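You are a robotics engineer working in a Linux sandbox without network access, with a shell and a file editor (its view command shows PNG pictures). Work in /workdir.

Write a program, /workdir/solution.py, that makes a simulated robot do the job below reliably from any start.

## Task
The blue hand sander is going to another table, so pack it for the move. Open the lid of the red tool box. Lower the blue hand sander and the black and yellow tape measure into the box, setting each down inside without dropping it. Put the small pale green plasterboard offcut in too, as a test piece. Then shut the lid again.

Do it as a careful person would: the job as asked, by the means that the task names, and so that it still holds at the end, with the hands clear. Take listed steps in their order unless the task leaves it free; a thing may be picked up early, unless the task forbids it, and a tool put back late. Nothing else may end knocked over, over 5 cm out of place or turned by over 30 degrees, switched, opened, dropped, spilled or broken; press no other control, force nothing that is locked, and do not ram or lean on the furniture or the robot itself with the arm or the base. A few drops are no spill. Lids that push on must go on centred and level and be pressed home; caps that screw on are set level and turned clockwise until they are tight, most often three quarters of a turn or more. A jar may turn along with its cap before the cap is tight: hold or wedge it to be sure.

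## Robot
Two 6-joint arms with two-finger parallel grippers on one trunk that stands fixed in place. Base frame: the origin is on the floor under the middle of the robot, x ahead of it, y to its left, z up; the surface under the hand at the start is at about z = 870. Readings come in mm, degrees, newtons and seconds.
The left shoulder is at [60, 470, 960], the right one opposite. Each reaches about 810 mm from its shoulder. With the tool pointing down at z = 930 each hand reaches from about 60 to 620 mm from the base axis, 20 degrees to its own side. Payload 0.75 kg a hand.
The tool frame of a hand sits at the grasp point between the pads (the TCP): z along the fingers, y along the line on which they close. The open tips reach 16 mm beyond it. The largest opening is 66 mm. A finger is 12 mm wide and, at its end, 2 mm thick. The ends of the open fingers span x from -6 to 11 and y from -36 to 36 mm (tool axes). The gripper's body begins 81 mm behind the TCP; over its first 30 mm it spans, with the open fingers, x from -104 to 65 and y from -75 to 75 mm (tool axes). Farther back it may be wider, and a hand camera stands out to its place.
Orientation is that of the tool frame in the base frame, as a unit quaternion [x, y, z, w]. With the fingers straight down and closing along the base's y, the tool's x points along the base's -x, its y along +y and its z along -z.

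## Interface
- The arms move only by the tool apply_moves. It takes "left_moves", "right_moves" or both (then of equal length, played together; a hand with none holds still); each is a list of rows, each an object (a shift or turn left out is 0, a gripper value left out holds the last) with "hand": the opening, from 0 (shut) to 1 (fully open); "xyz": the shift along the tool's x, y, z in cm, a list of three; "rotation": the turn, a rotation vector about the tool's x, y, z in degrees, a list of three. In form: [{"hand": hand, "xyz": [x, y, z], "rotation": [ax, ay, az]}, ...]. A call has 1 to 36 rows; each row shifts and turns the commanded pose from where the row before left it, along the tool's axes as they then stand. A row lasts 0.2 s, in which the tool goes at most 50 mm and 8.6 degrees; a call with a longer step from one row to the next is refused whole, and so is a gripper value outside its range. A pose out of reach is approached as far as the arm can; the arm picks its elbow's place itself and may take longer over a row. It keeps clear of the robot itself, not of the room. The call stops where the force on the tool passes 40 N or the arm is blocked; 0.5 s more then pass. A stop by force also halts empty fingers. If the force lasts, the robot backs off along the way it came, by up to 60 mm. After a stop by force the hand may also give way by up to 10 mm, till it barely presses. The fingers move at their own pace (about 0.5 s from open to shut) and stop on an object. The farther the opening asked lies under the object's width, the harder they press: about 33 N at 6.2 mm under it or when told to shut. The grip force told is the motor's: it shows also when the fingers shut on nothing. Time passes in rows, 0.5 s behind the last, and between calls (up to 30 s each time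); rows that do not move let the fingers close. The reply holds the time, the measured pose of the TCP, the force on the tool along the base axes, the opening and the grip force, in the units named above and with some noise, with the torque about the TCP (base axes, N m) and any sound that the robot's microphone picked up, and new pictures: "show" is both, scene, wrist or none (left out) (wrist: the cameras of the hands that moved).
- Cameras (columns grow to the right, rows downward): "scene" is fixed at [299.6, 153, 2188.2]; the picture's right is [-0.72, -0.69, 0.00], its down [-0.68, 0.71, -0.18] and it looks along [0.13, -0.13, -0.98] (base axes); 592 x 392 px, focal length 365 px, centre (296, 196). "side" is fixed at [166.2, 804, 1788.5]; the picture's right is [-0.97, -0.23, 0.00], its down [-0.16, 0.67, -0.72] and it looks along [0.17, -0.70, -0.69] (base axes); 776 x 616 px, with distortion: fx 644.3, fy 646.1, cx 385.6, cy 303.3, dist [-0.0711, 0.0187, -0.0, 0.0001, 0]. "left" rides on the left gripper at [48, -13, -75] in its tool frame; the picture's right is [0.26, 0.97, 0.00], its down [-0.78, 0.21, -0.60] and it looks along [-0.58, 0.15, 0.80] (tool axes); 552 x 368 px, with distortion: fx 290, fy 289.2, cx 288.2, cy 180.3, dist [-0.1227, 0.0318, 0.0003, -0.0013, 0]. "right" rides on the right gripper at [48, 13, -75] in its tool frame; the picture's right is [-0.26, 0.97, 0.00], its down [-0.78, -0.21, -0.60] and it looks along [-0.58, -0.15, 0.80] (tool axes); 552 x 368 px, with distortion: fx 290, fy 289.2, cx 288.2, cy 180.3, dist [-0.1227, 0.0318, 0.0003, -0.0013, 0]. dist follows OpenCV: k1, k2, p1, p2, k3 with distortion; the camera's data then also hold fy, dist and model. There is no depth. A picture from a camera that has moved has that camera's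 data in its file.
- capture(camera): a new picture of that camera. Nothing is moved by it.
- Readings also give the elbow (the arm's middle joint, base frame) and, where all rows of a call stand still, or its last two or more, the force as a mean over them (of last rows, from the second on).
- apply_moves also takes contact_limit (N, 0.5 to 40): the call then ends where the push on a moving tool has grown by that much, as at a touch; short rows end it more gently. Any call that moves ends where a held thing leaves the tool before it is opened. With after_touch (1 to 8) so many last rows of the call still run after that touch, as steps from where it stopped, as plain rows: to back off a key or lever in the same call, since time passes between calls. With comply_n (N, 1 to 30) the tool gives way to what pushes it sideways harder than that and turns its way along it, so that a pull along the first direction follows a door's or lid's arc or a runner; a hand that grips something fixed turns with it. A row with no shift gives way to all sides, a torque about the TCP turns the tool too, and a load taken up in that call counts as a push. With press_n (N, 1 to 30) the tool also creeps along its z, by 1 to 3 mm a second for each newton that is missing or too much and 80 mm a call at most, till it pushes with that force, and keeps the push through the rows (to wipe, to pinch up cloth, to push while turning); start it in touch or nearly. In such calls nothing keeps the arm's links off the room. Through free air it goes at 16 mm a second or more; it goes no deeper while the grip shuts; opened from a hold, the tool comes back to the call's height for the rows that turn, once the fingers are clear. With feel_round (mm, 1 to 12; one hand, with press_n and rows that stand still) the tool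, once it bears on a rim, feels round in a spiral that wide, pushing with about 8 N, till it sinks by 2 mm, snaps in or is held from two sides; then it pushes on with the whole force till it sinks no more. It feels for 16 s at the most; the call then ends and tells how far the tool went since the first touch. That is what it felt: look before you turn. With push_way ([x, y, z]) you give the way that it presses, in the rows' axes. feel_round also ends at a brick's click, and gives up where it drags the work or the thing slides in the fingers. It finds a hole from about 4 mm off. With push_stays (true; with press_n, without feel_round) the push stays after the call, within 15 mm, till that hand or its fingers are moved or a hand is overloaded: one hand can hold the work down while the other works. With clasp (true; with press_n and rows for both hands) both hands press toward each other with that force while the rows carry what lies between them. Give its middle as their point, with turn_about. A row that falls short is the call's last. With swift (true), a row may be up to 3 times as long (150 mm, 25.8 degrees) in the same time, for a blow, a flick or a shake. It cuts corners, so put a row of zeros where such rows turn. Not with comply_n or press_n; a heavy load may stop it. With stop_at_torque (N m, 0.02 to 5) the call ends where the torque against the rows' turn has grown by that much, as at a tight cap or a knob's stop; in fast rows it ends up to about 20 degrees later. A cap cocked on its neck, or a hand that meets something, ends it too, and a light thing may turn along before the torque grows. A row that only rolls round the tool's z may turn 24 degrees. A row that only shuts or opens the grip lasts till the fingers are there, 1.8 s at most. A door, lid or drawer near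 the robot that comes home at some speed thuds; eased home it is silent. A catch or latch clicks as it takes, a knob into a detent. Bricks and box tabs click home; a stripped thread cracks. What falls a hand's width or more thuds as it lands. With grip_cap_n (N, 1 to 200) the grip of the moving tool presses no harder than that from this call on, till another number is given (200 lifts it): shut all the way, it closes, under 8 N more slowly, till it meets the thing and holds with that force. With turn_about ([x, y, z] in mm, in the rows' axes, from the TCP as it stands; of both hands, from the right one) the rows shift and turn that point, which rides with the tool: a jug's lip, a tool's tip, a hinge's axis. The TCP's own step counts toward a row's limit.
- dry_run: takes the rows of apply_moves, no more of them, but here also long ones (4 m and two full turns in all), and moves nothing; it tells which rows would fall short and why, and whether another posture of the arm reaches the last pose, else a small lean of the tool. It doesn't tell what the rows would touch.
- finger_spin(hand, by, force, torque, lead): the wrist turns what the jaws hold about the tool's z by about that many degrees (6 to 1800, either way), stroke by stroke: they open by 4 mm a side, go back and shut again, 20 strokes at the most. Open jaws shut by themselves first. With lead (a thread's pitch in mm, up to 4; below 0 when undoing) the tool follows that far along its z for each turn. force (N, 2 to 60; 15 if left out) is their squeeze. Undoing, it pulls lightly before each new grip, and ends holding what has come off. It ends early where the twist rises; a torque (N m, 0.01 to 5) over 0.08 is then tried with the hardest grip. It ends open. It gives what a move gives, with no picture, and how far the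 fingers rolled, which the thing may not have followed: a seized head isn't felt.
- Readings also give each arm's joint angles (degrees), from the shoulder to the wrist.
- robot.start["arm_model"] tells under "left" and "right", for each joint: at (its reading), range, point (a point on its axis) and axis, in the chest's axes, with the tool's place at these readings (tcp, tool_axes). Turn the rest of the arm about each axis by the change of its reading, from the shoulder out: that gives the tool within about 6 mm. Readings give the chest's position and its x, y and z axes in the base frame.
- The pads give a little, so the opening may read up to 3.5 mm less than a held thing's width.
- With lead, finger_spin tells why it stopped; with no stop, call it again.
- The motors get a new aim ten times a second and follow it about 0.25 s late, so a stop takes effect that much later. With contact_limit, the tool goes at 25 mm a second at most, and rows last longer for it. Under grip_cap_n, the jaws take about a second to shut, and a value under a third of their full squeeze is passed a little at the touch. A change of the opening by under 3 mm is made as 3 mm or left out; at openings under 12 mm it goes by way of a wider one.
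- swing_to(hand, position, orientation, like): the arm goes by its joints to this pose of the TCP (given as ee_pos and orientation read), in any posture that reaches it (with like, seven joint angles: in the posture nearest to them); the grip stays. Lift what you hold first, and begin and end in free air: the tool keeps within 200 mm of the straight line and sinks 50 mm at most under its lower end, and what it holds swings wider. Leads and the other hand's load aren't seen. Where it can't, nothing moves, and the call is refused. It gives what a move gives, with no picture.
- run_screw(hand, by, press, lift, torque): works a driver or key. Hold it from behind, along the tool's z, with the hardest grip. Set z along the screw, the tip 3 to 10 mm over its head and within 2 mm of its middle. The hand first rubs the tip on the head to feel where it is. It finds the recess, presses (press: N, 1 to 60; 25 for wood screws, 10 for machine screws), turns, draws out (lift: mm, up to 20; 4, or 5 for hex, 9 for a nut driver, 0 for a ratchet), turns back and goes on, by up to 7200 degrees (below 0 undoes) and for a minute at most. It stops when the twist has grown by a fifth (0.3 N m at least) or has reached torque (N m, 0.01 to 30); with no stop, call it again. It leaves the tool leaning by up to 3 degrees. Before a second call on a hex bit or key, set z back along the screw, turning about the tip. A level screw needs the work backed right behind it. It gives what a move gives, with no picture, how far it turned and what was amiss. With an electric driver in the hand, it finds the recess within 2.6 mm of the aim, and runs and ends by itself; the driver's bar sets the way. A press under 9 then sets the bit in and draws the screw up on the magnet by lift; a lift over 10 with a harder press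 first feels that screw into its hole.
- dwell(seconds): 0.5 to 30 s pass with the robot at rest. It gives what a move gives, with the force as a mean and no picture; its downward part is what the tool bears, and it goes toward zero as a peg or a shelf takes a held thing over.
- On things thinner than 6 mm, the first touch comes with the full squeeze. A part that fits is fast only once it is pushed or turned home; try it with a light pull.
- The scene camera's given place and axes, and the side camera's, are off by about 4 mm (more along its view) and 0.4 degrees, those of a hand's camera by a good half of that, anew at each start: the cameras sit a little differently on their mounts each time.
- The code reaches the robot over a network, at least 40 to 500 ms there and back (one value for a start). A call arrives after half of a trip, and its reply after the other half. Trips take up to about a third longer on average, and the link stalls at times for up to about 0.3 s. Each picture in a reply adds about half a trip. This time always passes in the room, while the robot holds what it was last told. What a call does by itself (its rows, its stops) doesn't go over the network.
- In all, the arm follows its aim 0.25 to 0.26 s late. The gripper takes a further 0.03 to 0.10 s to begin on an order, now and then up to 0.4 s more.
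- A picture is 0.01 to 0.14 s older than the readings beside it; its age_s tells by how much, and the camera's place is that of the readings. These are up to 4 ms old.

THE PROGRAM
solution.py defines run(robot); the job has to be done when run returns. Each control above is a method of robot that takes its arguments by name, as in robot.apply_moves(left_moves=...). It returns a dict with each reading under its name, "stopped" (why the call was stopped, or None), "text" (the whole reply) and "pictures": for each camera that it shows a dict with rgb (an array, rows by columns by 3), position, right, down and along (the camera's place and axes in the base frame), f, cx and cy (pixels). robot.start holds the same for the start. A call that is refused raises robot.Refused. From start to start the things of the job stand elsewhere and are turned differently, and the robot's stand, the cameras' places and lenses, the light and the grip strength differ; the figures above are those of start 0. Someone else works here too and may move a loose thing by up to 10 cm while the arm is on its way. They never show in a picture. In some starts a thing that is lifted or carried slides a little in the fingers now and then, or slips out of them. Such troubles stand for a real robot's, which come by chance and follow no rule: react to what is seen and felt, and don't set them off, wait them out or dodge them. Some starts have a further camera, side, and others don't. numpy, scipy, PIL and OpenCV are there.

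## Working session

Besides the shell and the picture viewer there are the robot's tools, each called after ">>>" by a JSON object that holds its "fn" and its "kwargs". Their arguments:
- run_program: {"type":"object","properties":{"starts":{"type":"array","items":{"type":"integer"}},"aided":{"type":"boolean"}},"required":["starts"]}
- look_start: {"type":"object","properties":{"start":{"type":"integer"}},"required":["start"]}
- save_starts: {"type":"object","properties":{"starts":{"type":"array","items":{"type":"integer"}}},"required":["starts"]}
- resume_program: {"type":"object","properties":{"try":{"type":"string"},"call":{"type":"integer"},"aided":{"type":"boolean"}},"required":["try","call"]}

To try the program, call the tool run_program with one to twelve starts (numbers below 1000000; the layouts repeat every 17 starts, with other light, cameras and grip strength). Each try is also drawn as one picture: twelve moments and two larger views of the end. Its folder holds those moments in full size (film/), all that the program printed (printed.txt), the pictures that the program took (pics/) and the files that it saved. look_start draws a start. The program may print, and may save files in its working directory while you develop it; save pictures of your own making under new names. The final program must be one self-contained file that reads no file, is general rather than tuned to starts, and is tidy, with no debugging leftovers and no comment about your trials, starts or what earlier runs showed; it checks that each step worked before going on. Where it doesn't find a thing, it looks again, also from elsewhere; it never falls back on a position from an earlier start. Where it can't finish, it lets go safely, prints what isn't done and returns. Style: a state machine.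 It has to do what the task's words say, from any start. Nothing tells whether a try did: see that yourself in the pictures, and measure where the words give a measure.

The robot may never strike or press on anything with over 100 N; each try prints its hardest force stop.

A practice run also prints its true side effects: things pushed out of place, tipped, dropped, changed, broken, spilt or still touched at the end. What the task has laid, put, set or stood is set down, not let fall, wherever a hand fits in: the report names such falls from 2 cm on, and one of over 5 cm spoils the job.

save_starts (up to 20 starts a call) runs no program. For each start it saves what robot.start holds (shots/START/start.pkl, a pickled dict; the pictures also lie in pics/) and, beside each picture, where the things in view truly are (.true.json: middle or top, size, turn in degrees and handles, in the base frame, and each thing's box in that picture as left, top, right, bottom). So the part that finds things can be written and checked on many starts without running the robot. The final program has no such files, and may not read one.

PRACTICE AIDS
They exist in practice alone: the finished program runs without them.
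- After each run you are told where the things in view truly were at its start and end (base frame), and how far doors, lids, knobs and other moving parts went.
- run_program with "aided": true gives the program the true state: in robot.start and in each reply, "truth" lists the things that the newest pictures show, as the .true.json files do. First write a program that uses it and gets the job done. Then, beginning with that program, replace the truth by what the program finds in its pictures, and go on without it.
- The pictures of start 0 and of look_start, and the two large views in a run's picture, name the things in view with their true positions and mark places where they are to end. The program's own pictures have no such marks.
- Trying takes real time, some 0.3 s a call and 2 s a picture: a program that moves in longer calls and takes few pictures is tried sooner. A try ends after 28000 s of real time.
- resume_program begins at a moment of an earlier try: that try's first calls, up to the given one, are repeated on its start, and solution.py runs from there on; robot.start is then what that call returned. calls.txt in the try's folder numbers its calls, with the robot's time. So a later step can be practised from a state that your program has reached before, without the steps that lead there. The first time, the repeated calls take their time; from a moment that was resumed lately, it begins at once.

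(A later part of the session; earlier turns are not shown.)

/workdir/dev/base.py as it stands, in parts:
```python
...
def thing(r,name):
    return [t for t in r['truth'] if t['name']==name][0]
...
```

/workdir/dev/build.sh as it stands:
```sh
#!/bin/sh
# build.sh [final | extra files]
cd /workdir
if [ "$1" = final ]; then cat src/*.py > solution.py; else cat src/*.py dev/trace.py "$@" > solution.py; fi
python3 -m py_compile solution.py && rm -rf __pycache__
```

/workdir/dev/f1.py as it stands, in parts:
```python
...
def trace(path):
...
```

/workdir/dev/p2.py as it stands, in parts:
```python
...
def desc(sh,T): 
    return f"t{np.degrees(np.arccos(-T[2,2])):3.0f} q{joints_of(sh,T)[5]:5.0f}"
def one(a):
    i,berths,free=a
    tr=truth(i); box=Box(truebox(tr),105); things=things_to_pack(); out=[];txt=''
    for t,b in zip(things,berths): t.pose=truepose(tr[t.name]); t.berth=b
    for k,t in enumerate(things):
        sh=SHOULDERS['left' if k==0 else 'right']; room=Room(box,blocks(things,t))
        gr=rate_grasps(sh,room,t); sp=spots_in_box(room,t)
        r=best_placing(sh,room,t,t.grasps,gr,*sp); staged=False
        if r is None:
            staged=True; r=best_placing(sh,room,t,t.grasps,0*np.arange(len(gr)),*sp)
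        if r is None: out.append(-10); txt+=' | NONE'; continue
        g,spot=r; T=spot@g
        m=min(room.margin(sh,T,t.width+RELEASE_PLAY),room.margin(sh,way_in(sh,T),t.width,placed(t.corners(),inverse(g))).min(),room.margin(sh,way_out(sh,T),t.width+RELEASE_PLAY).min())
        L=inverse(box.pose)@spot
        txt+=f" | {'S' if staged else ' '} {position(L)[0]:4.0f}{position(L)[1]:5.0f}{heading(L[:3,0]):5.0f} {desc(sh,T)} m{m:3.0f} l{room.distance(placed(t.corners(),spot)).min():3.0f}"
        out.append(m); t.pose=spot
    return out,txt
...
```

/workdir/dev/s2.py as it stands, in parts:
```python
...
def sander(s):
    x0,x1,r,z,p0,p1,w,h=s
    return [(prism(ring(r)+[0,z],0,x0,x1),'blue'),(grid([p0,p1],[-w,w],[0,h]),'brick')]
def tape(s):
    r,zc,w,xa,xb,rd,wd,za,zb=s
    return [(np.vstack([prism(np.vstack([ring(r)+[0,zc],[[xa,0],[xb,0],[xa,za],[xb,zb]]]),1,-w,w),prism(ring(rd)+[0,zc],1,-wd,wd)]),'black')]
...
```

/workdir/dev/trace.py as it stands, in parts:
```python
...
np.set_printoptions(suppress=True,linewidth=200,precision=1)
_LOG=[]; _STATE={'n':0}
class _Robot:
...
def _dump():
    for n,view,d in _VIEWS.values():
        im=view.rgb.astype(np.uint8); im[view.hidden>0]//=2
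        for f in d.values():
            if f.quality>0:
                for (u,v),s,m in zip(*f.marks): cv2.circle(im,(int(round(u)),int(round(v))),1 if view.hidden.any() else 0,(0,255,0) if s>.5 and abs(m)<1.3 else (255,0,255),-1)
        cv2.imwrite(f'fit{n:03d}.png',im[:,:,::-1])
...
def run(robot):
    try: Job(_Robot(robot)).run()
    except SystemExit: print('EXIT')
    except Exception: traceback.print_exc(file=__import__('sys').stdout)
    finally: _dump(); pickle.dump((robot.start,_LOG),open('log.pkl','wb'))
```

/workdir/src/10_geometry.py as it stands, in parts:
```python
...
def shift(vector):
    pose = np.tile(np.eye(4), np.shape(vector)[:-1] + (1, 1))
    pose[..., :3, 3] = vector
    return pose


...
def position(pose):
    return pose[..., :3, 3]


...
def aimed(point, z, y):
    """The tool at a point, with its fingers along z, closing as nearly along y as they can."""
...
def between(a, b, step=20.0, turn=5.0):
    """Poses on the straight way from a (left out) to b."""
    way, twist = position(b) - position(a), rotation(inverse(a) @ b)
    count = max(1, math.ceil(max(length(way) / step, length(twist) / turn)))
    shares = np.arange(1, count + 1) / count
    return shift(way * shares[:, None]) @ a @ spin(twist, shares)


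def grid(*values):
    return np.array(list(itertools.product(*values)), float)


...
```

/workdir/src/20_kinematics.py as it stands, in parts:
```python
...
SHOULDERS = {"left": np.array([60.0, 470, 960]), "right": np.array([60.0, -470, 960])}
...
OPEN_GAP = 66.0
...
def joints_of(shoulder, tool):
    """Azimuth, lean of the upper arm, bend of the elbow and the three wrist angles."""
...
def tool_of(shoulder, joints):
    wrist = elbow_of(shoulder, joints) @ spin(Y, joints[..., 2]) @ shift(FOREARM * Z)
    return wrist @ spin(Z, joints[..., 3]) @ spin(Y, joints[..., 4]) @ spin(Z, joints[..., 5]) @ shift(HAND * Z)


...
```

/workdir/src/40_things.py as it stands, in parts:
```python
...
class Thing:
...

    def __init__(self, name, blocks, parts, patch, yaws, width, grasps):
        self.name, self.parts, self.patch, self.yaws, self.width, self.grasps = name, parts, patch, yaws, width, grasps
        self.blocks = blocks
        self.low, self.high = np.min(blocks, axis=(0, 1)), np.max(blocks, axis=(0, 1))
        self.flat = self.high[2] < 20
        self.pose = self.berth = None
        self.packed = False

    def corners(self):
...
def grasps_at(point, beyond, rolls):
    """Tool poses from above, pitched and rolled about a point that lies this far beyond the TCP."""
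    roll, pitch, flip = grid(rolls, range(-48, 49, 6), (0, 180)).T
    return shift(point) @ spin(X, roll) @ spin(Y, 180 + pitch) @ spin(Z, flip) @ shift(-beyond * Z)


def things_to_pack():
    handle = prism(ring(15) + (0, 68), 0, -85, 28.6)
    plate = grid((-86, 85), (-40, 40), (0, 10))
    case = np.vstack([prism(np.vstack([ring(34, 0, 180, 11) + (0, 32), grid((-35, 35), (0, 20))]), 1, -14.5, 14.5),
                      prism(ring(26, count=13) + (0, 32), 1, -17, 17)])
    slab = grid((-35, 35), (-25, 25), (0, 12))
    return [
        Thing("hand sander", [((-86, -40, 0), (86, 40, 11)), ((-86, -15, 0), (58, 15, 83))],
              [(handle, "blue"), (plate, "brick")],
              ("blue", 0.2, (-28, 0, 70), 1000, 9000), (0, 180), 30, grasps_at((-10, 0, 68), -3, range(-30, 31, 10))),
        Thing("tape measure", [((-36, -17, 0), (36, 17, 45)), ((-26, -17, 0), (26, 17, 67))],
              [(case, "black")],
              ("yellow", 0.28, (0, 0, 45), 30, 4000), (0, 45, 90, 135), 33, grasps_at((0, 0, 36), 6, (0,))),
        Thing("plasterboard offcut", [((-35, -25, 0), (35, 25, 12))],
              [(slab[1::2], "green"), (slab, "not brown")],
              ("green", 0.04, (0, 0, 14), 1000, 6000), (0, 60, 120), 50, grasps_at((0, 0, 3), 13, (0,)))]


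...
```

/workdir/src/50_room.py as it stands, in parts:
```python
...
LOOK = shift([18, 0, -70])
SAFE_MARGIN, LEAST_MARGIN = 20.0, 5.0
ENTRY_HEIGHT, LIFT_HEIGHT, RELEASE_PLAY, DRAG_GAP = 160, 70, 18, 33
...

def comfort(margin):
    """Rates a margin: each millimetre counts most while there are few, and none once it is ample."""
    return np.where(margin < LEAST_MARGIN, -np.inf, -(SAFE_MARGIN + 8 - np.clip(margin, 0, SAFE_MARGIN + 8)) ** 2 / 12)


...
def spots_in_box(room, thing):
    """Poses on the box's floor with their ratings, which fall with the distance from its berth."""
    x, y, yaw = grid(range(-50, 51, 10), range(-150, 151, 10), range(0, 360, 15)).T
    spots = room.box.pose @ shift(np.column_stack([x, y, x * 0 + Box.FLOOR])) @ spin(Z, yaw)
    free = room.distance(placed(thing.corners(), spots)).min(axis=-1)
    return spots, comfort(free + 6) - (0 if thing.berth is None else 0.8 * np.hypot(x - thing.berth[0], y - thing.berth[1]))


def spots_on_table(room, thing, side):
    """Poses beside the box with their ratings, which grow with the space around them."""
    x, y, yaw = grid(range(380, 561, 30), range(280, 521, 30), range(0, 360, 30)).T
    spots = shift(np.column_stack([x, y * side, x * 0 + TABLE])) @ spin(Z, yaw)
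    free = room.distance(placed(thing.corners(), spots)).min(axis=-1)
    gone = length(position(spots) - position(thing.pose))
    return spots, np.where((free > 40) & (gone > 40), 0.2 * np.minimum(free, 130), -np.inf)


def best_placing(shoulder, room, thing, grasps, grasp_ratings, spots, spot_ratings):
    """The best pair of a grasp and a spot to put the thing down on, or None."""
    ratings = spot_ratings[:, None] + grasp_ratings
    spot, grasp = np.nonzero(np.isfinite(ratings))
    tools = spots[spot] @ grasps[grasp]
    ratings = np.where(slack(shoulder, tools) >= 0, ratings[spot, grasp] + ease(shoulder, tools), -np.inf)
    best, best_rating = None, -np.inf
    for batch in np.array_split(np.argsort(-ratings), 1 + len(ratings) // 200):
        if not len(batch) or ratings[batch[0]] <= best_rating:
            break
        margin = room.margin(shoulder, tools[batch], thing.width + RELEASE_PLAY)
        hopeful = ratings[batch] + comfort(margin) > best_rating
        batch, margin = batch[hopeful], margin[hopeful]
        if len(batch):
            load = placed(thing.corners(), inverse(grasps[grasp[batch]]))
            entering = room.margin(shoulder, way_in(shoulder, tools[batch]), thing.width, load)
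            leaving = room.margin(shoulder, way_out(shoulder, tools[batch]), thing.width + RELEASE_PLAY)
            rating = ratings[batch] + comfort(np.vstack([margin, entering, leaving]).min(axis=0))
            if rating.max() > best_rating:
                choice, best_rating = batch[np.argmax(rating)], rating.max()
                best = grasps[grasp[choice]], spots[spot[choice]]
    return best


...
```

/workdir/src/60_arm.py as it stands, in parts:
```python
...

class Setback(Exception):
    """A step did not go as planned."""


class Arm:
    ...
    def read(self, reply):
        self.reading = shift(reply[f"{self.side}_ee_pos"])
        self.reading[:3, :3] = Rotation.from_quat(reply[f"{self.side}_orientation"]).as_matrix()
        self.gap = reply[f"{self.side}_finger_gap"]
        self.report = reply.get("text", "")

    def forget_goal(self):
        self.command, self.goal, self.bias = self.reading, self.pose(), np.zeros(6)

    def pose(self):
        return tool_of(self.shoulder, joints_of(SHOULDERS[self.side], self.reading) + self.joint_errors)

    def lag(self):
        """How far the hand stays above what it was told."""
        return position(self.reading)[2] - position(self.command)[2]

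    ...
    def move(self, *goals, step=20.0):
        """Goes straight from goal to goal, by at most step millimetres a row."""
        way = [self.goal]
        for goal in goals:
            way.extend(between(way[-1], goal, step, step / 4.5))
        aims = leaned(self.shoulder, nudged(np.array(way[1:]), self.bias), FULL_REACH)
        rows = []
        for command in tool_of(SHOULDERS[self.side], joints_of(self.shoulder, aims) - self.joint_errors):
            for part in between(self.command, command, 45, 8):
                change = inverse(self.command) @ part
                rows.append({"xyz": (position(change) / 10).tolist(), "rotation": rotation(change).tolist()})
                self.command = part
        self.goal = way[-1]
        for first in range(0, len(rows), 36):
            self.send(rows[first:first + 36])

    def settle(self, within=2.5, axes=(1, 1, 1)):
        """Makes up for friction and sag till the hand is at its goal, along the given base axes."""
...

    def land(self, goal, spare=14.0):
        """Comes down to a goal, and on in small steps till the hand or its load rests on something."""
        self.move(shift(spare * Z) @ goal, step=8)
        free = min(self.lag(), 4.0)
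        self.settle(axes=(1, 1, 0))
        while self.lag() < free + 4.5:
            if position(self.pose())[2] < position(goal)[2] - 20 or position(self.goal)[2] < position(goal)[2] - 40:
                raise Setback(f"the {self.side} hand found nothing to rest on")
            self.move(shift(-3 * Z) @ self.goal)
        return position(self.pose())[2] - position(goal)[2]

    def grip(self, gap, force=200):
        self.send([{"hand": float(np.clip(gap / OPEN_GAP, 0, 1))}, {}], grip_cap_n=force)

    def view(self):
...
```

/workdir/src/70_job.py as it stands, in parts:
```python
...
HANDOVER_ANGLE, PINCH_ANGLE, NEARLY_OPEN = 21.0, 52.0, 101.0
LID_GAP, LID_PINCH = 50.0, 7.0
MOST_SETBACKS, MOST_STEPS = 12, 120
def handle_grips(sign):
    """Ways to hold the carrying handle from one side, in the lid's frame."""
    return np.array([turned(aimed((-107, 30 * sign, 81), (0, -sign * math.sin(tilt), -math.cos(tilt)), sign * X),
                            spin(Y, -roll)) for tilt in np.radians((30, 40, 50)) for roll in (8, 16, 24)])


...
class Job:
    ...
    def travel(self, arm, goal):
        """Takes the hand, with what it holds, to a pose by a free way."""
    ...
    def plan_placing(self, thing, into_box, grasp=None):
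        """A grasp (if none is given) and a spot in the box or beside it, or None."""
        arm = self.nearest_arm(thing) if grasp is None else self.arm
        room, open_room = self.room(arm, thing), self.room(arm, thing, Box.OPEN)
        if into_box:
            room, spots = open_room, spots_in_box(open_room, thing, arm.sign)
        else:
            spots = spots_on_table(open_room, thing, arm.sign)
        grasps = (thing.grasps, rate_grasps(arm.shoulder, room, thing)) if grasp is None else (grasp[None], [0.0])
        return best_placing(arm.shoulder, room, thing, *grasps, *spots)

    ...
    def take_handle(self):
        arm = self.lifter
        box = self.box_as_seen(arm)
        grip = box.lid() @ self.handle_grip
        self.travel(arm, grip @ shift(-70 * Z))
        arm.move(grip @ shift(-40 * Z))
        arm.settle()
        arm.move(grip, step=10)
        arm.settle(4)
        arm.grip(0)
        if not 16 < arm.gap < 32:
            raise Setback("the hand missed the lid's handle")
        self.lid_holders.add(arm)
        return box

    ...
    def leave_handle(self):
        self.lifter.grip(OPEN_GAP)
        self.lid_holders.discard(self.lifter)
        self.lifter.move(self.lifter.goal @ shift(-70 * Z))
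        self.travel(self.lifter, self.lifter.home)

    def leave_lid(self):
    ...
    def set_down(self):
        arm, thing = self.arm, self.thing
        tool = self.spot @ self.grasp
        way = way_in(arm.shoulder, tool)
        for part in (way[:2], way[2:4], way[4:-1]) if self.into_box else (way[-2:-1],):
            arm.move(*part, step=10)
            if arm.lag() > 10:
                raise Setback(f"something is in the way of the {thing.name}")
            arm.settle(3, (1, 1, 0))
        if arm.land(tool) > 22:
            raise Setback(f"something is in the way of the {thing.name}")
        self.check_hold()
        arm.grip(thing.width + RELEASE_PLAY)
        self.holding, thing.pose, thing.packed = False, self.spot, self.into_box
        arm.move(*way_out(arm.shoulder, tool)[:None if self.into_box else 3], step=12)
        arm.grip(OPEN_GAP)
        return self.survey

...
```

```bash
cd /workdir && python3 - <<'EOF'
p='src/50_room.py'; s=open(p).read()
s=s.replace("grid(range(-50, 51, 10), range(-150, 151, 10), range(0, 360, 15))","grid(range(-45, 46, 10), range(-145, 146, 10), range(0, 360, 15))")
s=s.replace("comfort(free + 6) -","comfort(free + 8) -")
open(p,'w').write(s)
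p='src/40_things.py'; s=open(p).read()
s=s.replace("grasps_at((0, 0, 36), 6, (0,))","grasps_at((0, 0, 41), 6, (0,))")
open(p,'w').write(s)
EOF
cd dev; sed -i 's/np.arccos(-T\[2,2\])/np.arccos(min(1,-T[2,2]))/' p2.py; sed -i 's/        if r is None:$/        if r is None or (k==2 and room.margin(sh,r[1]@r[0],t.width+RELEASE_PLAY)<14):/' p2.py;  OMP_NUM_THREADS=1 timeout 570 python3 p2.py "[[(-35,85),(35,-25),None],[(-35,85),(45,-25),None],[(-35,85),(35,-35),None],[(-35,85),(45,-15),None]]"; OMP_NUM_THREADS=1 python3 p2.py "[[(-35,85),(40,-25),None]]"
```

```text
[(-35, 85), (35, -25), None] min [17.84 17.2  16.14] mean [18.22 20.67 20.62] staged 13 47s
[(-35, 85), (45, -25), None] min [17.84 19.57 16.14] mean [18.22 20.82 20.6 ] staged 13 55s
[(-35, 85), (35, -35), None] min [17.84 19.57 17.05] mean [18.22 20.93 20.74] staged 13 59s
[(-35, 85), (45, -15), None] min [17.84 15.11 14.56] mean [18.22 20.03 20.43] staged 11 53s
[(-35, 85), (40, -25), None] min [17.84 19.57 16.14] mean [18.22 20.82 20.6 ] staged 13 60s
 0  |    -35   85  -90 t 12 q   69 m 18 l 17 |     35  -25 -135 t 18 q   21 m 21 l 20 |     15 -125  -75 t 18 q  -40 m 16 l 24
 1  |    -35   85   90 t  0 q   39 m 18 l 17 |     35  -35   60 t 30 q  -25 m 22 l 25 | S  -25 -115 -135 t  6 q   -3 m 17 l 25
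 2  |    -35   85   90 t  6 q   39 m 18 l 17 |     35  -35   45 t 18 q    1 m 20 l 20 |    -15 -115   60 t 12 q  -15 m 22 l 22
 3  |    -35   85   90 t  0 q   31 m 18 l 17 |     35  -35 -135 t 18 q   -6 m 20 l 20 | S  -15 -115 -135 t  6 q   -7 m 21 l 21
 4  |    -35   85  -90 t 12 q   34 m 18 l 17 |     35  -25 -135 t 12 q   -7 m 21 l 20 | S  -15 -115 -120 t 12 q  -22 m 22 l 29
 5  |    -35   85   90 t 18 q   28 m 18 l 17 |     35  -35 -135 t 12 q  -18 m 20 l 20 | S  -15 -115 -120 t 12 q  -32 m 22 l 22
 6  |    -35   85  -90 t 12 q   43 m 18 l 17 |     35  -25   45 t 12 q   -5 m 21 l 20 | S  -15 -115 -120 t 12 q  -22 m 22 l 29
 7  |    -35   85  -90 t  6 q   31 m 18 l 17 |     35  -25   60 t 36 q  -42 m 23 l 22 |     -5 -135  -90 t 18 q  -41 m 16 l 19
 8  |    -35   85  -90 t  0 q   28 m 18 l 17 |     35  -25   45 t 12 q   -5 m 21 l 20 | S  -15 -115 -120 t 12 q  -21 m 22 l 29
 9  |    -35   85  -90 t 12 q -130 m 18 l 17 |     35  -25   45 t 12 q   16 m 21 l 20 | S  -15 -115 -120 t 12 q   -3 m 22 l 29
10  |    -35   85  -90 t  6 q   55 m 18 l 17 |     35  -25   45 t 12 q   12 m 21 l 20 | S  -15 -115 -120 t 12 q   -5 m 22 l 29
11  |    -35   85  -90 t  6 q   37 m 18 l 17 |     35  -25   45 t 12 q    1 m 21 l 20 |     15 -125  105 t 18 q  -54 m 16 l 24
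12  |    -35   85   90 t  0 q   36 m 18 l 17 |     35  -35 -120 t 24 q  -20 m 20 l 25 | S  -15 -115 -135 t  6 q   -2 m 18 l 18
13  |    -35   85  -90 t  0 q   25 m 18 l 17 |     35  -25 -135 t 12 q   -1 m 21 l 20 | S  -15 -115 -120 t 12 q  -17 m 22 l 29
14  |    -35   85  -90 t  0 q   46 m 18 l 17 |     35  -25 -135 t 12 q   14 m 21 l 20 | S  -15 -115 -120 t 12 q   -3 m 22 l 29
15  |    -35   85   90 t  0 q   48 m 18 l 17 |     35  -35 -135 t 12 q   19 m 20 l 20 | S  -15 -115 -120 t 12 q    2 m 22 l 22
16  |    -35   85  -90 t 12 q   40 m 18 l 17 |     35  -25   45 t 12 q   -8 m 21 l 20 | S  -15 -115 -120 t 12 q  -24 m 22 l 29
```

```bash
cd /workdir && cat runs/009_start0/printed.txt | cut -c1-130 | awk 'NR>=56 && NR<=88' | grep -E "land|floor|settle"
```

```text
   #44 t104 l settle<_explore n1 p[ 489.   32. 1050.] e[ 0.4 -0.5 -1.3] r0.5 lag-3.8 g66.0 F[-22  18 -11]
   #47 t108 l land<_explore n2 p[490.  33. 915.] e[ 1.   0.5 -1.3] r0.2 lag-3.7 g66.0 F[-22  19  -3]
   #48 t109 l land<_explore n1 p[490.  32. 913.] e[ 1.6  0.2 -0.1] r0.3 lag-2.5 g66.0 F[ 6 -6  6]
   #49 t110 l land<_explore n1 p[491.  32. 911.] e[ 1.9 -0.1  0.7] r0.4 lag-1.7 g66.0 F[ 5 -5  5]
   #50 t111 l land<_explore n1 p[491.  32. 910.] e[ 2.4 -0.5  3.3] r0.6 lag0.9 g66.0 F[ 5 -3  7]
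floor 19.306094804153986
   #62 t132 r land<_explore n2 p[452. -82. 919.] e[ 0.5 -0.1  2.7] r0.4 lag2.7 g66.0 F[4 3 7]
   #63 t133 r land<_explore n1 p[452. -82. 916.] e[ 0.1 -0.5  2.8] r0.4 lag2.8 g66.0 F[4 3 7]
   #64 t134 r land<_explore n1 p[452. -83. 913.] e[ 0.  -0.7  3. ] r0.4 lag3.0 g66.0 F[3 4 7]
   #65 t135 r land<_explore n1 p[452. -83. 910.] e[ 0.4 -0.7  3.1] r0.4 lag3.1 g66.0 F[4 4 6]
   #66 t136 r land<_explore n1 p[452. -82. 907.] e[ 0.4 -0.5  2.7] r0.5 lag2.7 g66.0 F[0 1 6]
   #67 t137 r land<_explore n1 p[452. -83. 904.] e[ 0.5 -0.7  2.7] r0.5 lag2.7 g66.0 F[3 4 8]
   #68 t138 r land<_explore n1 p[452. -82. 901.] e[ 0.4 -0.6  2.9] r0.5 lag2.9 g66.0 F[3 4 7]
   #69 t138 r land<_explore n1 p[452. -83. 898.] e[ 0.3 -1.3  2.5] r0.5 lag2.5 g66.0 F[3 4 6]
   #70 t139 r land<_explore n1 p[452. -83. 894.] e[ 0.1 -1.1  2.1] r0.5 lag2.1 g66.0 F[3 4 6]
   #71 t140 r land<_explore n1 p[452. -83. 891.] e[ 0.4 -1.1  2.4] r0.5 lag2.4 g66.0 F[2 2 6]
   #72 t141 r land<_explore n1 p[452. -83. 891.] e[ 0.6 -0.8  4.6] r0.4 lag4.6 g66.0 F[ 6  6 11]
   #73 t142 r land<_explore n1 p[453. -82. 891.] e[ 1.3 -0.1  7.7] r0.4 lag7.6 g65.8 F[ 6  6 14]
floor -0.33430422800825
```

```bash
cd /workdir && python3 - <<'EOF'
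def sub(p,pairs):
    s=open(p).read()
    for a,b in pairs:
        assert s.count(a)==1,(p,a,s.count(a))
        s=s.replace(a,b)
    open(p,'w').write(s)
def between_marks(p,a,b):
    s=open(p).read(); return s[s.index(a):s.index(b)]

sub('src/40_things.py',[
("        self.pose = self.berth = None\n        self.packed = False\n","        self.pose, self.packed, self.shifts = None, False, 0\n"),
("def __init__(self, name, blocks, parts, patch, yaws, width, grasps):\n        self.name, self.parts, self.patch, self.yaws, self.width, self.grasps = name, parts, patch, yaws, width, grasps\n        self.blocks = blocks\n",
 "def __init__(self, name, blocks, parts, patch, yaws, width, grasps, berth):\n        self.name, self.blocks, self.parts, self.patch, self.yaws = name, blocks, parts, patch, yaws\n        self.width, self.grasps, self.berth = width, grasps, berth\n"),
("range(-30, 31, 10))),","range(-30, 31, 10)),\n              (-35, 85)),"),
("grasps_at((0, 0, 41), 6, (0,))),","grasps_at((0, 0, 41), 6, (0,)), (40, -25)),"),
("grasps_at((0, 0, 3), 13, (0,)))]","grasps_at((0, 0, 3), 13, (0,)), None)]"),
])
sub('src/50_room.py',[
("def spots_on_table(room, thing, side):","def spots_on_table(room, thing, side):"),
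("grid(range(380, 561, 30), range(280, 521, 30), range(0, 360, 30))","grid(range(380, 501, 30), range(280, 581, 30), range(0, 360, 30))"),
("def best_placing(shoulder, room, thing, grasps, grasp_ratings, spots, spot_ratings):\n    \"\"\"The best pair of a grasp and a spot to put the thing down on, or None.\"\"\"",
 "def best_placing(shoulder, room, thing, grasps, grasp_ratings, spots, spot_ratings, least):\n    \"\"\"The best pair of a grasp and a spot to put the thing down on with the least margin, or None.\"\"\""),
("        hopeful = ratings[batch] + comfort(margin) > best_rating","        hopeful = ratings[batch] + comfort(margin, least) > best_rating"),
("comfort(np.vstack([margin, entering, leaving]).min(axis=0))","comfort(np.vstack([margin, entering, leaving]).min(axis=0), least)"),
("def comfort(margin):","def comfort(margin, least=LEAST_MARGIN):"),
("np.where(margin < LEAST_MARGIN,","np.where(margin < least,"),
("SAFE_MARGIN, LEAST_MARGIN = 20.0, 5.0","SAFE_MARGIN, FAIR_MARGIN, LEAST_MARGIN = 20.0, 13.0, 5.0"),
])
sub('src/60_arm.py',[
("        self.command, self.goal, self.bias = self.reading, self.pose(), np.zeros(6)\n",
 "        self.command, self.goal, self.bias = self.reading, self.pose(), np.zeros(6)\n        self.lean, self.rising = joints_of(SHOULDERS[self.side], self.reading)[1], 0.0\n"),
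("""        for command in tool_of(SHOULDERS[self.side], joints_of(self.shoulder, aims) - self.joint_errors):
            for part in between(self.command, command, 45, 8):
""","""        for joints in joints_of(self.shoulder, aims) - self.joint_errors:
            self.lean, self.rising = joints[1], np.clip(self.rising + 2 * (self.lean - joints[1]), 0, 1)
            joints[1] -= self.rising * (RISING_LAG + 0.015 * max(self.lean, 0))
            for part in between(self.command, tool_of(SHOULDERS[self.side], joints), 45, 8):
"""),
("class Setback(Exception):","RISING_LAG = 0.8  # The shoulder trails by about this angle more while it lifts the arm.\n\n\nclass Setback(Exception):"),
(between_marks('src/60_arm.py',"    def land(","    def grip("),
'''    def land(self, goal, spare=14.0):
        """Comes down to a goal, and on in small steps till the hand or its load rests on something.
        Tells how far above the goal that was."""
        self.move(shift(spare * Z) @ goal, step=8)
        self.settle(axes=(1, 1, 0))
        heights = []
        for _ in range(20):
            heights.append(position(self.pose())[2] - position(goal)[2])
            if self.lag() > 18 or (self.lag() > 5 and len(heights) > 3 and heights[-4] - heights[-1] < 2.5):
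                return heights[-1]
            self.move(shift(-3 * Z) @ self.goal)
        raise Setback(f"the {self.side} hand found nothing to rest on")

'''),
])
sub('src/70_job.py',[
("aimed((-107, 30 * sign, 81)","aimed((-107, 30 * sign, 74)"),
("for roll in (8, 16, 24)])","for roll in (8, 16)])"),
("""        self.travel(arm, grip @ shift(-70 * Z))
        arm.move(grip @ shift(-40 * Z))
        arm.settle()
        arm.move(grip, step=10)
        arm.settle(4)
        arm.grip(0)
""","""        self.travel(arm, grip @ shift(-80 * Z))
        arm.grip(HANDLE_GAP)
        arm.move(grip @ shift(-45 * Z))
        arm.settle(4)
        arm.move(grip, step=10)
        arm.grip(0)
"""),
("LID_GAP, LID_PINCH = 50.0, 7.0","HANDLE_GAP, LID_GAP, LID_PINCH = 56.0, 50.0, 7.0"),
("""        self.lifter.grip(OPEN_GAP)
        self.lid_holders.discard(self.lifter)
        self.lifter.move(self.lifter.goal @ shift(-70 * Z))
        self.travel(self.lifter, self.lifter.home)
""","""        self.lifter.grip(HANDLE_GAP)
        self.lid_holders.discard(self.lifter)
        self.lifter.move(self.lifter.goal @ shift(-80 * Z))
        self.travel(self.lifter, self.lifter.home)
        self.lifter.grip(OPEN_GAP)
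"""),
("spots_in_box(open_room, thing, arm.sign)","spots_in_box(open_room, thing)"),
("        return best_placing(arm.shoulder, room, thing, *grasps, *spots)",
 "        least = FAIR_MARGIN if grasp is None and thing.shifts < 2 else LEAST_MARGIN\n        return best_placing(arm.shoulder, room, thing, *grasps, *spots, least)"),
("        self.holding, thing.pose, thing.packed = False, self.spot, self.into_box\n","        self.holding, thing.pose, thing.packed = False, self.spot, self.into_box\n        thing.shifts += 1\n"),
])
sub('dev/trace.py',[
("_LOG=[]; _STATE={'n':0}","_LOG=[]; _STATE={'n':0}; _F=open('trace.txt','w'); _print=print\ndef print(*a,**k):\n    _print(*a,file=_F,flush=True)\n    if a and not str(a[0]).startswith((' ','==')): _print(f\"[#{_STATE['n']}]\",*a)"),
("traceback.print_exc(file=__import__('sys').stdout)","print(traceback.format_exc())"),
("    finally: _dump()","    finally: _print(' '.join(k for m,k,_ in _LOG if m=='state' and k not in('decide','survey','approach','carry','prop_lid','swing_open')),f\"t={_STATE.get('t')}\"); _dump()"),
])
EOF
dev/build.sh && echo ok
```

```text
ok
```

>>> {"fn": "run_program", "kwargs": {"starts": [0], "aided": true}}

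```text
start 0: the program ran to its end; ended at 355 s after 175 calls; force stops 0; side effects: none; picture: runs/010_start0/film.png
truly, at the start (base frame, mm): fitter's tool box lid middle [464.0, -23.0, 1037.0], turned to -0.0 degrees (shut 0.0, open 105.0); hand sander middle [462.0, 330.0, 911.0], turned -107.0 degrees; fitter's tool box middle [465.0, -23.0, 931.0], turned -109.0 degrees; tape measure middle [443.0, -432.0, 903.0], turned -113.0 degrees; plasterboard offcut middle [655.0, -442.0, 880.0], turned -29.0 degrees; steel pipe middle [577.0, 522.0, 902.0], turned -90.0 degrees
truly, at the end (base frame, mm): fitter's tool box lid middle [477.0, -24.0, 1037.0], turned to -0.0 degrees (shut 0.0, open 105.0); hand sander middle [463.0, 70.0, 915.0], turned -107.0 degrees; fitter's tool box middle [478.0, -24.0, 931.0], turned -107.0 degrees; tape measure middle [507.0, -57.0, 907.0], turned -152.0 degrees; plasterboard offcut middle [460.0, -144.0, 880.0], turned -92.0 degrees; steel pipe middle [577.0, 522.0, 902.0], turned -90.0 degrees
truly, parts that move: fitter's tool box lid turns from 0 (shut) to 105 (open) degrees: -0 at the start, -0 to 105 on the way, -0 at the end
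[#175] done: the sander, the tape measure and the offcut are in the box, and its lid is shut
calibrate raise_lid pick set_down pick set_down pick set_down take_open_lid ease_shut finish t=354.3
```

View /workdir/runs/010_start0/film.png

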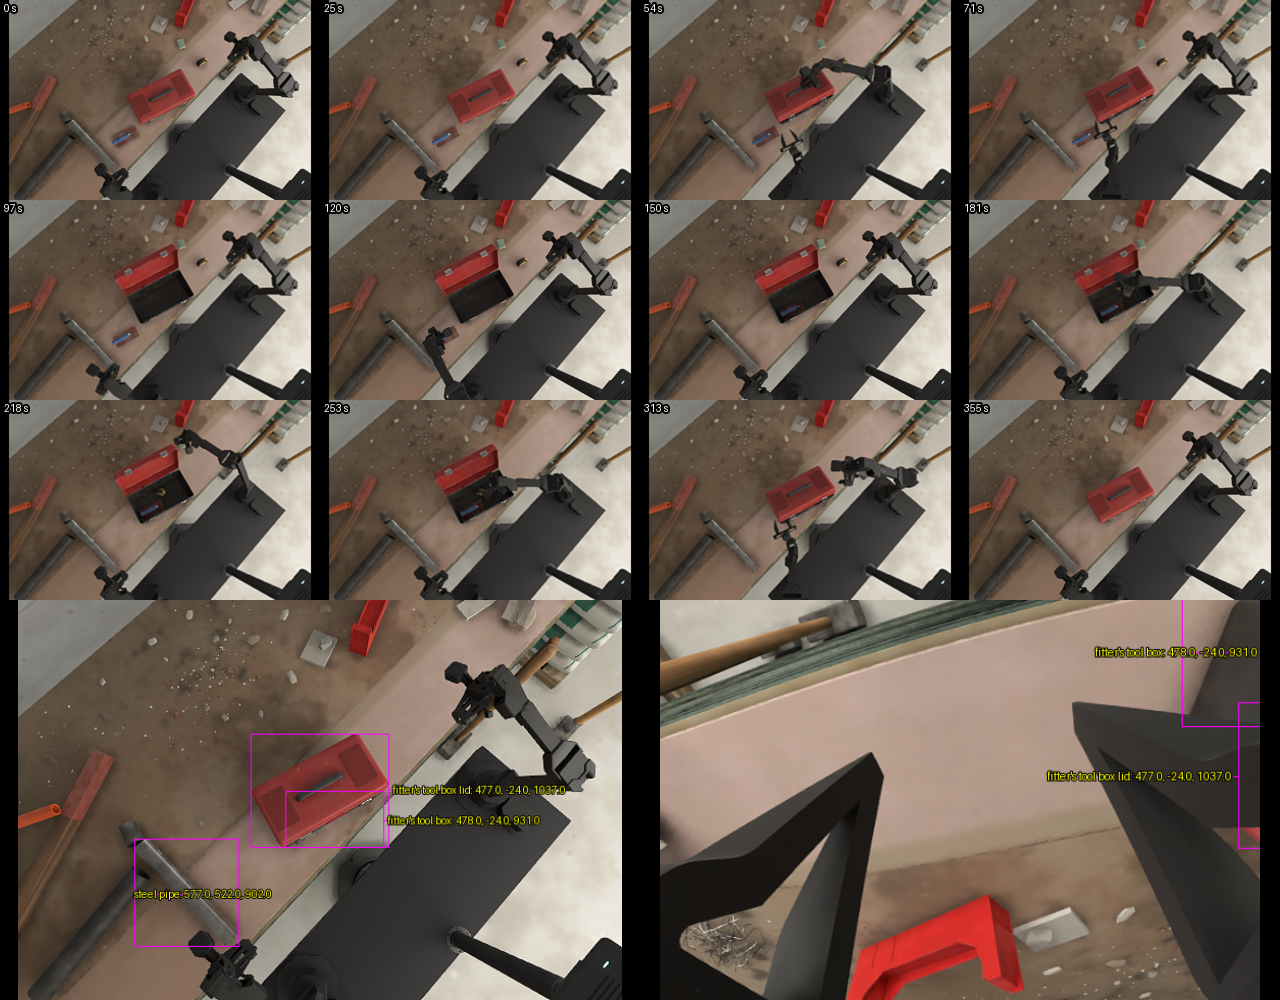

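```bash
cd /workdir
sed -n '16,200p' runs/010_start0/trace.txt | grep -v "land<" | cut -c1-135 | sed 's/^ *//'
```

```text
#9 t32 l travel<raise_lid n36 p[ 383.  328. 1074.] e[ -3.1 123.3  41.9] r28.2 lag42.4 g49.9 F[ 1 -2  5]
#10 t36 l travel<raise_lid n12 p[ 385.  208. 1032.] e[-1.   2.6  0.1] r0.5 lag0.1 g49.9 F[-8  7  2]
#11 t40 r travel<view_of_lid n16 p[ 341. -206. 1202.] e[-0.7 -2.  -0.7] r0.9 lag-0.7 g66.0 F[-12 -12 -14]
#12 seen ('[467. -28. 872.] -18.7', np.float64(-0.5)) q0.81 m177 x[-2.1  0.8  1.8  0.2  1.2 -0.2  2.8]
#13 t43 r travel<take_handle n11 p[ 430. -111. 1117.] e[-0.1  0.9 -3. ] r0.9 lag-8.9 g66.0 F[12  8  7]
#14 t44 r grip<take_handle n2 p[ 430. -111. 1117.] e[ 0.2  0.7 -3.1] r0.7 lag-9.0 g56.1 F[10  8  6]
#15 t45 r take_handle<raise_lid n2 p[ 439.  -90. 1093.] e[-2.5 -2.2 -4.2] r0.9 lag-4.2 g56.1 F[-13 -11  -6]
#16 t46 r settle<take_handle n1 p[ 441.  -88. 1096.] e[-0.2  0.2 -1.8] r0.4 lag-5.7 g56.1 F[-12 -12  -6]
#17 t48 r take_handle<raise_lid n5 p[ 458.  -60. 1070.] e[ 1.5 -3.2  1. ] r0.5 lag-2.8 g56.1 F[-13 -12  -4]
#18 t49 r grip<take_handle n2 p[ 456.  -57. 1069.] e[-0.5 -0.6 -0.1] r0.3 lag-4.0 g22.0 F[-18 -14  -1]
#19 t54 r turn_by_handle<raise_lid n22 p[ 487.  -63. 1095.] e[-1.8  4.3 -8.4] r1.2 lag-12.1 g21.8 F[-26 -13 -14]
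#20 t55 r turn_by_handle<raise_lid n2 p[ 494.  -65. 1100.] e[-1.4  4.5 -7.6] r1.4 lag-11.3 g21.8 F[-29 -14 -14]
== prop_lid #20
#21 t56 l prop_lid n2 p[ 410.  200. 1034.] e[0.3 2.9 0.6] r0.5 lag0.6 g49.9 F[-8  7  3]
#22 t57 l settle<prop_lid n1 p[ 411.  198. 1032.] e[ 1.6  0.7 -0.9] r0.4 lag-0.4 g49.9 F[-6 10  4]
#23 t60 l prop_lid n7 p[ 464.  176. 1032.] e[-2.4 -1.4 -1.2] r0.2 lag-0.7 g49.9 F[-9  7  2]
#24 t61 l prop_lid n4 p[ 466.  175. 1048.] e[-0.4 -2.7 -7.6] r1.0 lag-15.8 g49.9 F[ -1   1 -12]
#25 t62 l settle<prop_lid n1 p[ 467.  176. 1057.] e[ 0.1 -1.5  1.9] r0.4 lag-13.1 g49.9 F[ 3 -7 -8]
#26 t64 r grip<leave_handle n2 p[ 494.  -65. 1100.] e[-0.8  4.7 -7.6] r1.5 lag-11.3 g55.9 F[-4 -2 -1]
#27 t66 r leave_handle<prop_lid n4 p[ 494. -128. 1153.] e[ 5.1  4.3 -3.5] r0.3 lag-19.5 g55.9 F[25 12 10]
#28 t69 r travel<leave_handle n15 p[ 304. -469. 1161.] e[3.5 0.8 2.4] r0.8 lag-1.0 g55.9 F[14  0  9]
#29 t71 r grip<leave_handle n2 p[ 303. -470. 1160.] e[2.3 0.  1.9] r0.6 lag-1.5 g65.8 F[-1 -1  0]
#30 box True [473. -26. 870.] -17.7 17.0 q0.83 m102 x[ 8.   2.6 -0.   0.  -0.   1.  -4.4]
== swing_open #30
#31 t74 l swing_open n11 p[ 532.  160. 1146.] e[-2.9 -0.2  1.6] r0.7 lag-4.8 g50.2 F[-13   8  -3]
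#32 t80 l grip<turn_by_side_wall n2 p[ 539.  167. 1146.] e[4.6 6.9 1.3] r0.9 lag-5.0 g5.3 F[-5  7 -1]
#33 t84 l turn_by_side_wall<swing_open n17 p[ 680.  124. 1176.] e[3.  9.8 6.7] r1.5 lag0.4 g5.1 F[-13  11   1]
#34 t86 l grip<turn_by_side_wall n2 p[ 677.  114. 1173.] e[-0.1 -0.4  2.9] r0.5 lag-3.3 g49.9 F[-7  4  2]
#35 t88 l leave_lid<swing_open n8 p[ 600.  138. 1168.] e[ 4.2 -2.2 -1.2] r0.7 lag-20.1 g49.9 F[ 16 -10   1]
#36 t89 l grip<swing_open n2 p[ 599.  138. 1167.] e[ 3.  -1.9 -2.6] r0.4 lag-21.4 g66.0 F[10 -5 -4]
== survey #36
#37 t97 l travel<park n36 p[ 350.  498. 1151.] e[49.7 27.9 -7. ] r19.9 lag-10.1 g66.0 F[10 -2  5]
#38 t99 l travel<park n5 p[ 305.  470. 1159.] e[5.2 0.5 1.4] r0.7 lag-1.8 g66.0 F[10 -1  8]
#39 box True [472. -28. 870.] -17.7 105.2 q0.67 m94 x[ 7.1 11.1 -0.1  0.   0.  -0.2  0.2]
hand sander True [462. 323. 870.] -106.4 False
tape measure True [ 443. -440.  870.] 63.8 False
plasterboard offcut True [ 658. -450.  870.] -26.7 False
== decide #39
move hand sander True tilt 12 joints [-12.  27.  85. -13.  69.  99.] spot [-35.  85.   5.] -90.0
== approach #39
#40 t110 l travel<approach n30 p[472. 365. 999.] e[-1.3  1.2 -1.1] r0.7 lag-1.1 g66.0 F[-13   3  -3]
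#41 sight 14.697735439610035 [462. 320. 884.] -107.0 q0.86 m176 x[-1.9 -5.1 14.3 -1.6  2.  -0.7]
#42 t112 l travel<approach n1 p[ 474.  361. 1014.] e[ 0.2  1.7 -0.4] r0.4 lag-3.1 g66.0 F[-13   2  -5]
#43 sight 0.8987943332749899 [461. 320. 884.] -107.1 q0.91 m166 x[-2.9 -1.8  0.3 -2.   2.  -0.1]
== pick #43
#44 t113 l pick n2 p[471. 347. 993.] e[1.8 1.8 4.3] r0.6 lag4.4 g66.0 F[3 1 6]
#45 t114 l settle<pick n1 p[469. 345. 990.] e[ 0.1 -0.4  1.3] r0.1 lag5.3 g66.0 F[3 0 6]
#46 sight 1.4331822756218866 [462. 320. 884.] -107.0 q0.90 m146 x[-1.1 -1.9 -0.8 -2.   2.2  0. ]
#47 t115 l pick n1 p[468. 338. 984.] e[0.9 1.3 1. ] r0.2 lag4.9 g66.0 F[2 1 6]
#48 t117 l pick n5 p[465. 329. 950.] e[ 0.3 -0.1  1.7] r0.1 lag5.7 g66.0 F[2 0 6]
#49 t118 l grip<pick n2 p[465. 329. 949.] e[ 0.3 -0.4  0.4] r0.1 lag4.4 g26.2 F[5 0 7]
#50 t120 l pick n7 p[ 464.  328. 1006.] e[ -1.4  -1.6 -12.5] r1.7 lag-17.2 g26.2 F[  2   0 -11]
== carry #50
#51 box True [472. -28. 870.] -17.7 105.2 q0.67 m93 x[ 6.9 10.3 -0.1  0.   0.  -0.1  0.2]
#52 t128 l travel<carry n32 p[ 469.   72. 1100.] e[ 2.  -0.6  0.2] r0.4 lag0.2 g26.2 F[ 2 -2  4]
== set_down #52
#53 t130 l set_down n3 p[ 470.   74. 1076.] e[ 2.2  1.1 -3.9] r0.8 lag-4.0 g26.2 F[-14  12  -9]
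#54 t131 l set_down n4 p[ 470.   74. 1037.] e[ 2.3  1.9 -2.8] r0.8 lag-2.9 g26.2 F[-8  8 -3]
#55 t133 l set_down n6 p[470.  74. 980.] e[ 2.3  2.  -0.2] r0.9 lag-15.4 g26.2 F[ 17 -13   4]
#56 t134 l settle<set_down n1 p[469.  73. 980.] e[ 1.2  0.3 -0.1] r0.5 lag-15.4 g26.2 F[ 9 -9  0]
#62 t140 l grip<set_down n2 p[467.  72. 947.] e[-0.3 -0.5  4.6] r0.4 lag0.5 g48.0 F[-8  7  1]
#63 t144 l set_down n15 p[ 469.   75. 1085.] e[-0.3 -4.5 -9.4] r1.2 lag-23.4 g48.0 F[ 17 -14   6]
#64 t145 l grip<set_down n2 p[ 470.   76. 1086.] e[ 0.  -3.9 -8.6] r0.9 lag-22.6 g66.0 F[ 4 -4 -3]
== survey #64
#65 t150 l travel<park n20 p[ 304.  468. 1160.] e[ 3.5 -1.6  2.1] r1.0 lag-1.1 g66.0 F[11  0  8]
#66 box True [472. -28. 870.] -17.7 105.1 q0.67 m93 x[ 7.2  9.4 -0.1  0.   0.   0.2  0.1]
hand sander True [465.  64. 875.] -107.7 True
tape measure True [ 444. -441.  870.] 67.0 False
plasterboard offcut True [ 658. -450.  870.] -26.7 False
== decide #66
move tape measure True tilt 18 joints [ -5.  20.  98.  20.  58. -82.] spot [ 35. -25.   5.] 45.0
== approach #66
#67 t155 r travel<approach n13 p[ 429. -481.  983.] e[ 0.9 -2.3  5.3] r0.6 lag5.3 g65.8 F[2 0 6]
#68 sight 5.027741491167518 [ 439. -442.  870.] 68.5 q0.62 m42 x[-5.  -1.3 -0.2 -0.5  0.   1.6]
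== pick #68
#69 t156 r pick n2 p[ 434. -467.  959.] e[ 3.3 -3.8  5.5] r0.5 lag5.4 g65.8 F[ 2 -2  6]
#70 t157 r settle<pick n1 p[ 430. -461.  953.] e[-0.3  2.  -0.9] r0.5 lag4.0 g65.8 F[ 4 -2  7]
#71 sight 2.6580474091258135 [ 439. -440.  869.] 68.1 q0.73 m51 x[ 0.   1.2 -1.2 -1.4  0.6 -0.5]
#72 t158 r pick n1 p[ 433. -449.  950.] e[-1.4  2.7  1.2] r0.6 lag6.1 g65.8 F[ 1 -1  6]
#73 t159 r settle<pick n1 p[ 434. -450.  947.] e[-0.2  1.8 -1.1] r0.3 lag4.8 g65.8 F[2 0 6]
#74 t160 r settle<pick n1 p[ 434. -451.  946.] e[-0.3  1.2 -2.7] r0.2 lag1.3 g65.8 F[-2  1  0]
#75 t161 r settle<pick n1 p[ 433. -452.  946.] e[-1.7 -0.6 -3. ] r0.7 lag-2.3 g65.8 F[-12   2  -5]
#76 t162 r settle<pick n1 p[ 434. -452.  949.] e[-0.5 -0.4  0.2] r0.4 lag-2.4 g65.8 F[-5  2 -1]
#77 t164 r pick n5 p[ 440. -445.  921.] e[ 1.7 -3.3  6.1] r0.6 lag5.8 g65.8 F[ 3 -1  8]
#78 t165 r settle<pick n1 p[ 439. -441.  917.] e[0.5 0.7 1.5] r0.4 lag6.8 g65.8 F[ 3 -2  7]
#79 t166 r grip<pick n2 p[ 439. -441.  916.] e[0.2 0.4 0.7] r0.4 lag6.0 g31.7 F[6 0 9]
#80 t168 r pick n7 p[ 435. -440.  970.] e[ -3.5   1.5 -15.1] r1.8 lag-16.5 g31.7 F[  1   1 -13]
== carry #80
#81 box True [472. -28. 870.] -17.7 105.3 q0.66 m93 x[ 6.2  9.6 -0.1  0.   0.   0.3  0.3]
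#82 t177 r travel<carry n36 p[ 401. -162. 1228.] e[-95.3 -98.6 146.2] r2.6 lag146.4 g31.7 F[-15 -15 -25]
#83 t181 r travel<carry n19 p[ 494.  -64. 1078.] e[-2. -1. -4.] r1.2 lag-4.0 g31.7 F[2 4 6]
== set_down #83
#84 t183 r set_down n3 p[ 496.  -64. 1053.] e[-0.2 -0.8 -8.6] r1.4 lag-8.5 g31.7 F[-23 -22 -16]
#85 t184 r set_down n4 p[ 497.  -64. 1017.] e[ 0.7 -0.7 -4.4] r1.2 lag-4.4 g31.7 F[-12 -12  -5]
#86 t186 r set_down n6 p[497. -64. 956.] e[ 0.5 -0.6 -5.5] r1.0 lag-5.5 g31.7 F[6 6 5]
#95 t195 r grip<set_down n2 p[499. -62. 922.] e[2.6 1.3 6.8] r0.7 lag6.7 g50.6 F[1 1 0]
#96 t199 r set_down n16 p[ 487.  -68. 1062.] e[  0.8   0.3 -13. ] r1.5 lag-27.8 g50.6 F[16 15  5]
#97 t201 r grip<set_down n2 p[ 487.  -68. 1063.] e[  0.6   0.1 -11.6] r1.5 lag-26.4 g65.6 F[-10 -10  -8]
== survey #97
#98 t206 r travel<park n19 p[ 303. -470. 1162.] e[ 3.  -0.6  3.2] r0.5 lag-0.2 g65.6 F[13  1 10]
#99 box True [472. -28. 870.] -17.6 105.1 q0.67 m94 x[ 7.2  9.4 -0.1  0.   0.   0.3  0.1]
hand sander True [465.  64. 875.] -107.7 True
tape measure True [498. -62. 875.] 27.3 True
plasterboard offcut True [ 658. -450.  870.] -27.0 False
== decide #99
move plasterboard offcut True tilt 18 joints [   5.   57.   42.  -10.   66. -145.] spot [  15. -125.    5.] -75.0
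== approach #99
#100 t215 r travel<approach n36 p[ 644. -449.  964.] e[-6.6 -2.9  6.1] r3.8 lag6.2 g65.6 F[-29  -3  -4]
#101 t216 r travel<approach n1 p[ 650. -448.  956.] e[-1.2 -1.9 -1.4] r1.0 lag-1.3 g65.6 F[-29  -2  -5]
#102 sight 4.7611754680499585 [ 654. -451.  872.] -28.4 q0.84 m109 x[-4.3 -0.3  2.1  0.2  0.4 -1.4]
== pick #102
#103 t218 r pick n2 p[ 648. -448.  923.] e[ 2.2 -1.8 -6.7] r0.7 lag-23.1 g65.6 F[34  4  2]
#104 t218 r settle<pick n1 p[ 647. -446.  930.] e[ 1.4  0.5 -0.1] r0.4 lag-22.3 g65.6 F[31  3  3]
#105 sight 0.7468261949927151 [ 654. -450.  872.] -28.6 q0.86 m117 x[-0.3  0.7  0.2  0.1  0.4 -0.2]
#106 t220 r pick n1 p[ 641. -444.  919.] e[-0.2 -0.8 -2.1] r0.5 lag-24.0 g65.6 F[32  3  1]
#107 t220 r settle<pick n1 p[ 641. -443.  921.] e[ 0.1 -0.2 -0.2] r0.2 lag-23.9 g65.6 F[29  2  0]
#109 t223 r settle<land n1 p[ 650. -447.  913.] e[-0.7  0.8  7.1] r0.4 lag-0.8 g65.6 F[-29  -1  -4]
#122 t234 r pick n1 p[ 652. -448.  890.] e[ 2.  -0.4 16.2] r1.0 lag1.1 g65.8 F[0 0 6]
#123 t236 r grip<pick n2 p[ 653. -450.  890.] e[ 2.4 -1.5 15.9] r1.1 lag0.8 g48.8 F[13  1 10]
#124 t238 r pick n7 p[ 651. -449.  940.] e[ 0.5 -0.7 -3.8] r1.0 lag-28.2 g48.8 F[-4 -1 -8]
== carry #124
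#125 box True [472. -28. 870.] -17.7 105.2 q0.67 m93 x[ 7.  10.9 -0.1  0.   0.  -0.1  0.2]
#126 t247 r travel<carry n36 p[ 518. -308. 1195.] e[  69.6 -160.1  145. ] r37.8 lag142.3 g48.8 F[5 3 7]
#127 t253 r travel<carry n26 p[ 449. -149. 1050.] e[ 0.4 -1.4 -0.4] r1.0 lag-0.5 g48.8 F[-10  -8  -2]
== set_down #127
#128 t254 r set_down n3 p[ 451. -149. 1029.] e[ 2.5 -1.3 -1.3] r0.7 lag-1.3 g48.8 F[-18 -17  -9]
#129 t256 r set_down n4 p[ 450. -149.  993.] e[ 1.4 -1.6  2.8] r0.8 lag2.6 g48.8 F[3 4 5]
#130 t258 r set_down n6 p[ 450. -148.  932.] e[ 1.1 -0.9  1.5] r0.8 lag1.4 g48.8 F[4 5 6]
#141 t270 r grip<set_down n2 p[ 452. -148.  888.] e[ 3.2 -0.7 11. ] r1.1 lag10.9 g65.8 F[-3 -2 -1]
#142 t274 r set_down n16 p[ 451. -137. 1033.] e[  1.5  -0.7 -10.4] r1.8 lag-23.6 g65.8 F[ 7  7 -3]
#143 t275 r grip<set_down n2 p[ 451. -137. 1034.] e[ 1.6 -0.6 -9.9] r1.8 lag-23.1 g65.8 F[ 8  7 -3]
== survey #143
#144 t279 r travel<park n20 p[ 305. -471. 1159.] e[ 4.5 -0.8  0.9] r1.0 lag-2.5 g65.8 F[13  1  8]
#145 box True [472. -28. 870.] -17.6 105.1 q0.67 m93 x[ 7.2 10.5 -0.1  0.   0.  -0.2  0.1]
hand sander True [465.  64. 875.] -107.7 True
tape measure True [498. -62. 875.] 27.3 True
plasterboard offcut True [ 448. -152.  875.] -92.7 True
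== decide #145
== take_open_lid #145
#146 t281 l grip<take_open_lid n2 p[ 299.  469. 1161.] e[-1.5 -0.8  2.8] r0.9 lag-0.4 g49.9 F[-1 -1  1]
#147 t289 l travel<take_open_lid n36 p[ 603.  192. 1186.] e[12.1 52.1 22.7] r9.7 lag23.3 g49.9 F[-8  4  0]
#148 t291 l travel<take_open_lid n3 p[ 593.  142. 1161.] e[ 1.8  2.  -2. ] r1.0 lag-1.9 g49.9 F[-12   8  -1]
#149 t292 l take_open_lid n3 p[ 638.  122. 1162.] e[-0.7 -2.2 -1.7] r0.8 lag-1.5 g49.9 F[-14   8  -1]
#150 t293 l settle<take_open_lid n1 p[ 640.  124. 1163.] e[ 0.7 -0.9  0. ] r0.2 lag-5.4 g49.9 F[-13   7  -3]
#151 t295 l take_open_lid n6 p[ 687.  109. 1160.] e[ 0.7 -0.  -3. ] r0.3 lag-4.4 g49.9 F[-17   9   2]
#152 t300 l grip<turn_by_side_wall n2 p[ 693.  118. 1160.] e[ 6.   8.9 -3.1] r0.9 lag-4.6 g5.1 F[-5  5  2]
#153 t304 l turn_by_side_wall<take_open_lid n19 p[ 538.  165. 1128.] e[ 9.2  5.4 -9. ] r1.6 lag-20.3 g5.1 F[18 -9 -3]
#154 t305 l grip<turn_by_side_wall n2 p[ 534.  161. 1130.] e[ 5.2  0.9 -6.9] r0.7 lag-18.3 g49.5 F[10 -9 -4]
#155 t310 l take_open_lid n18 p[ 472.  180. 1055.] e[2.3 1.4 1.5] r0.1 lag0.0 g49.7 F[ 2 -1  5]
```

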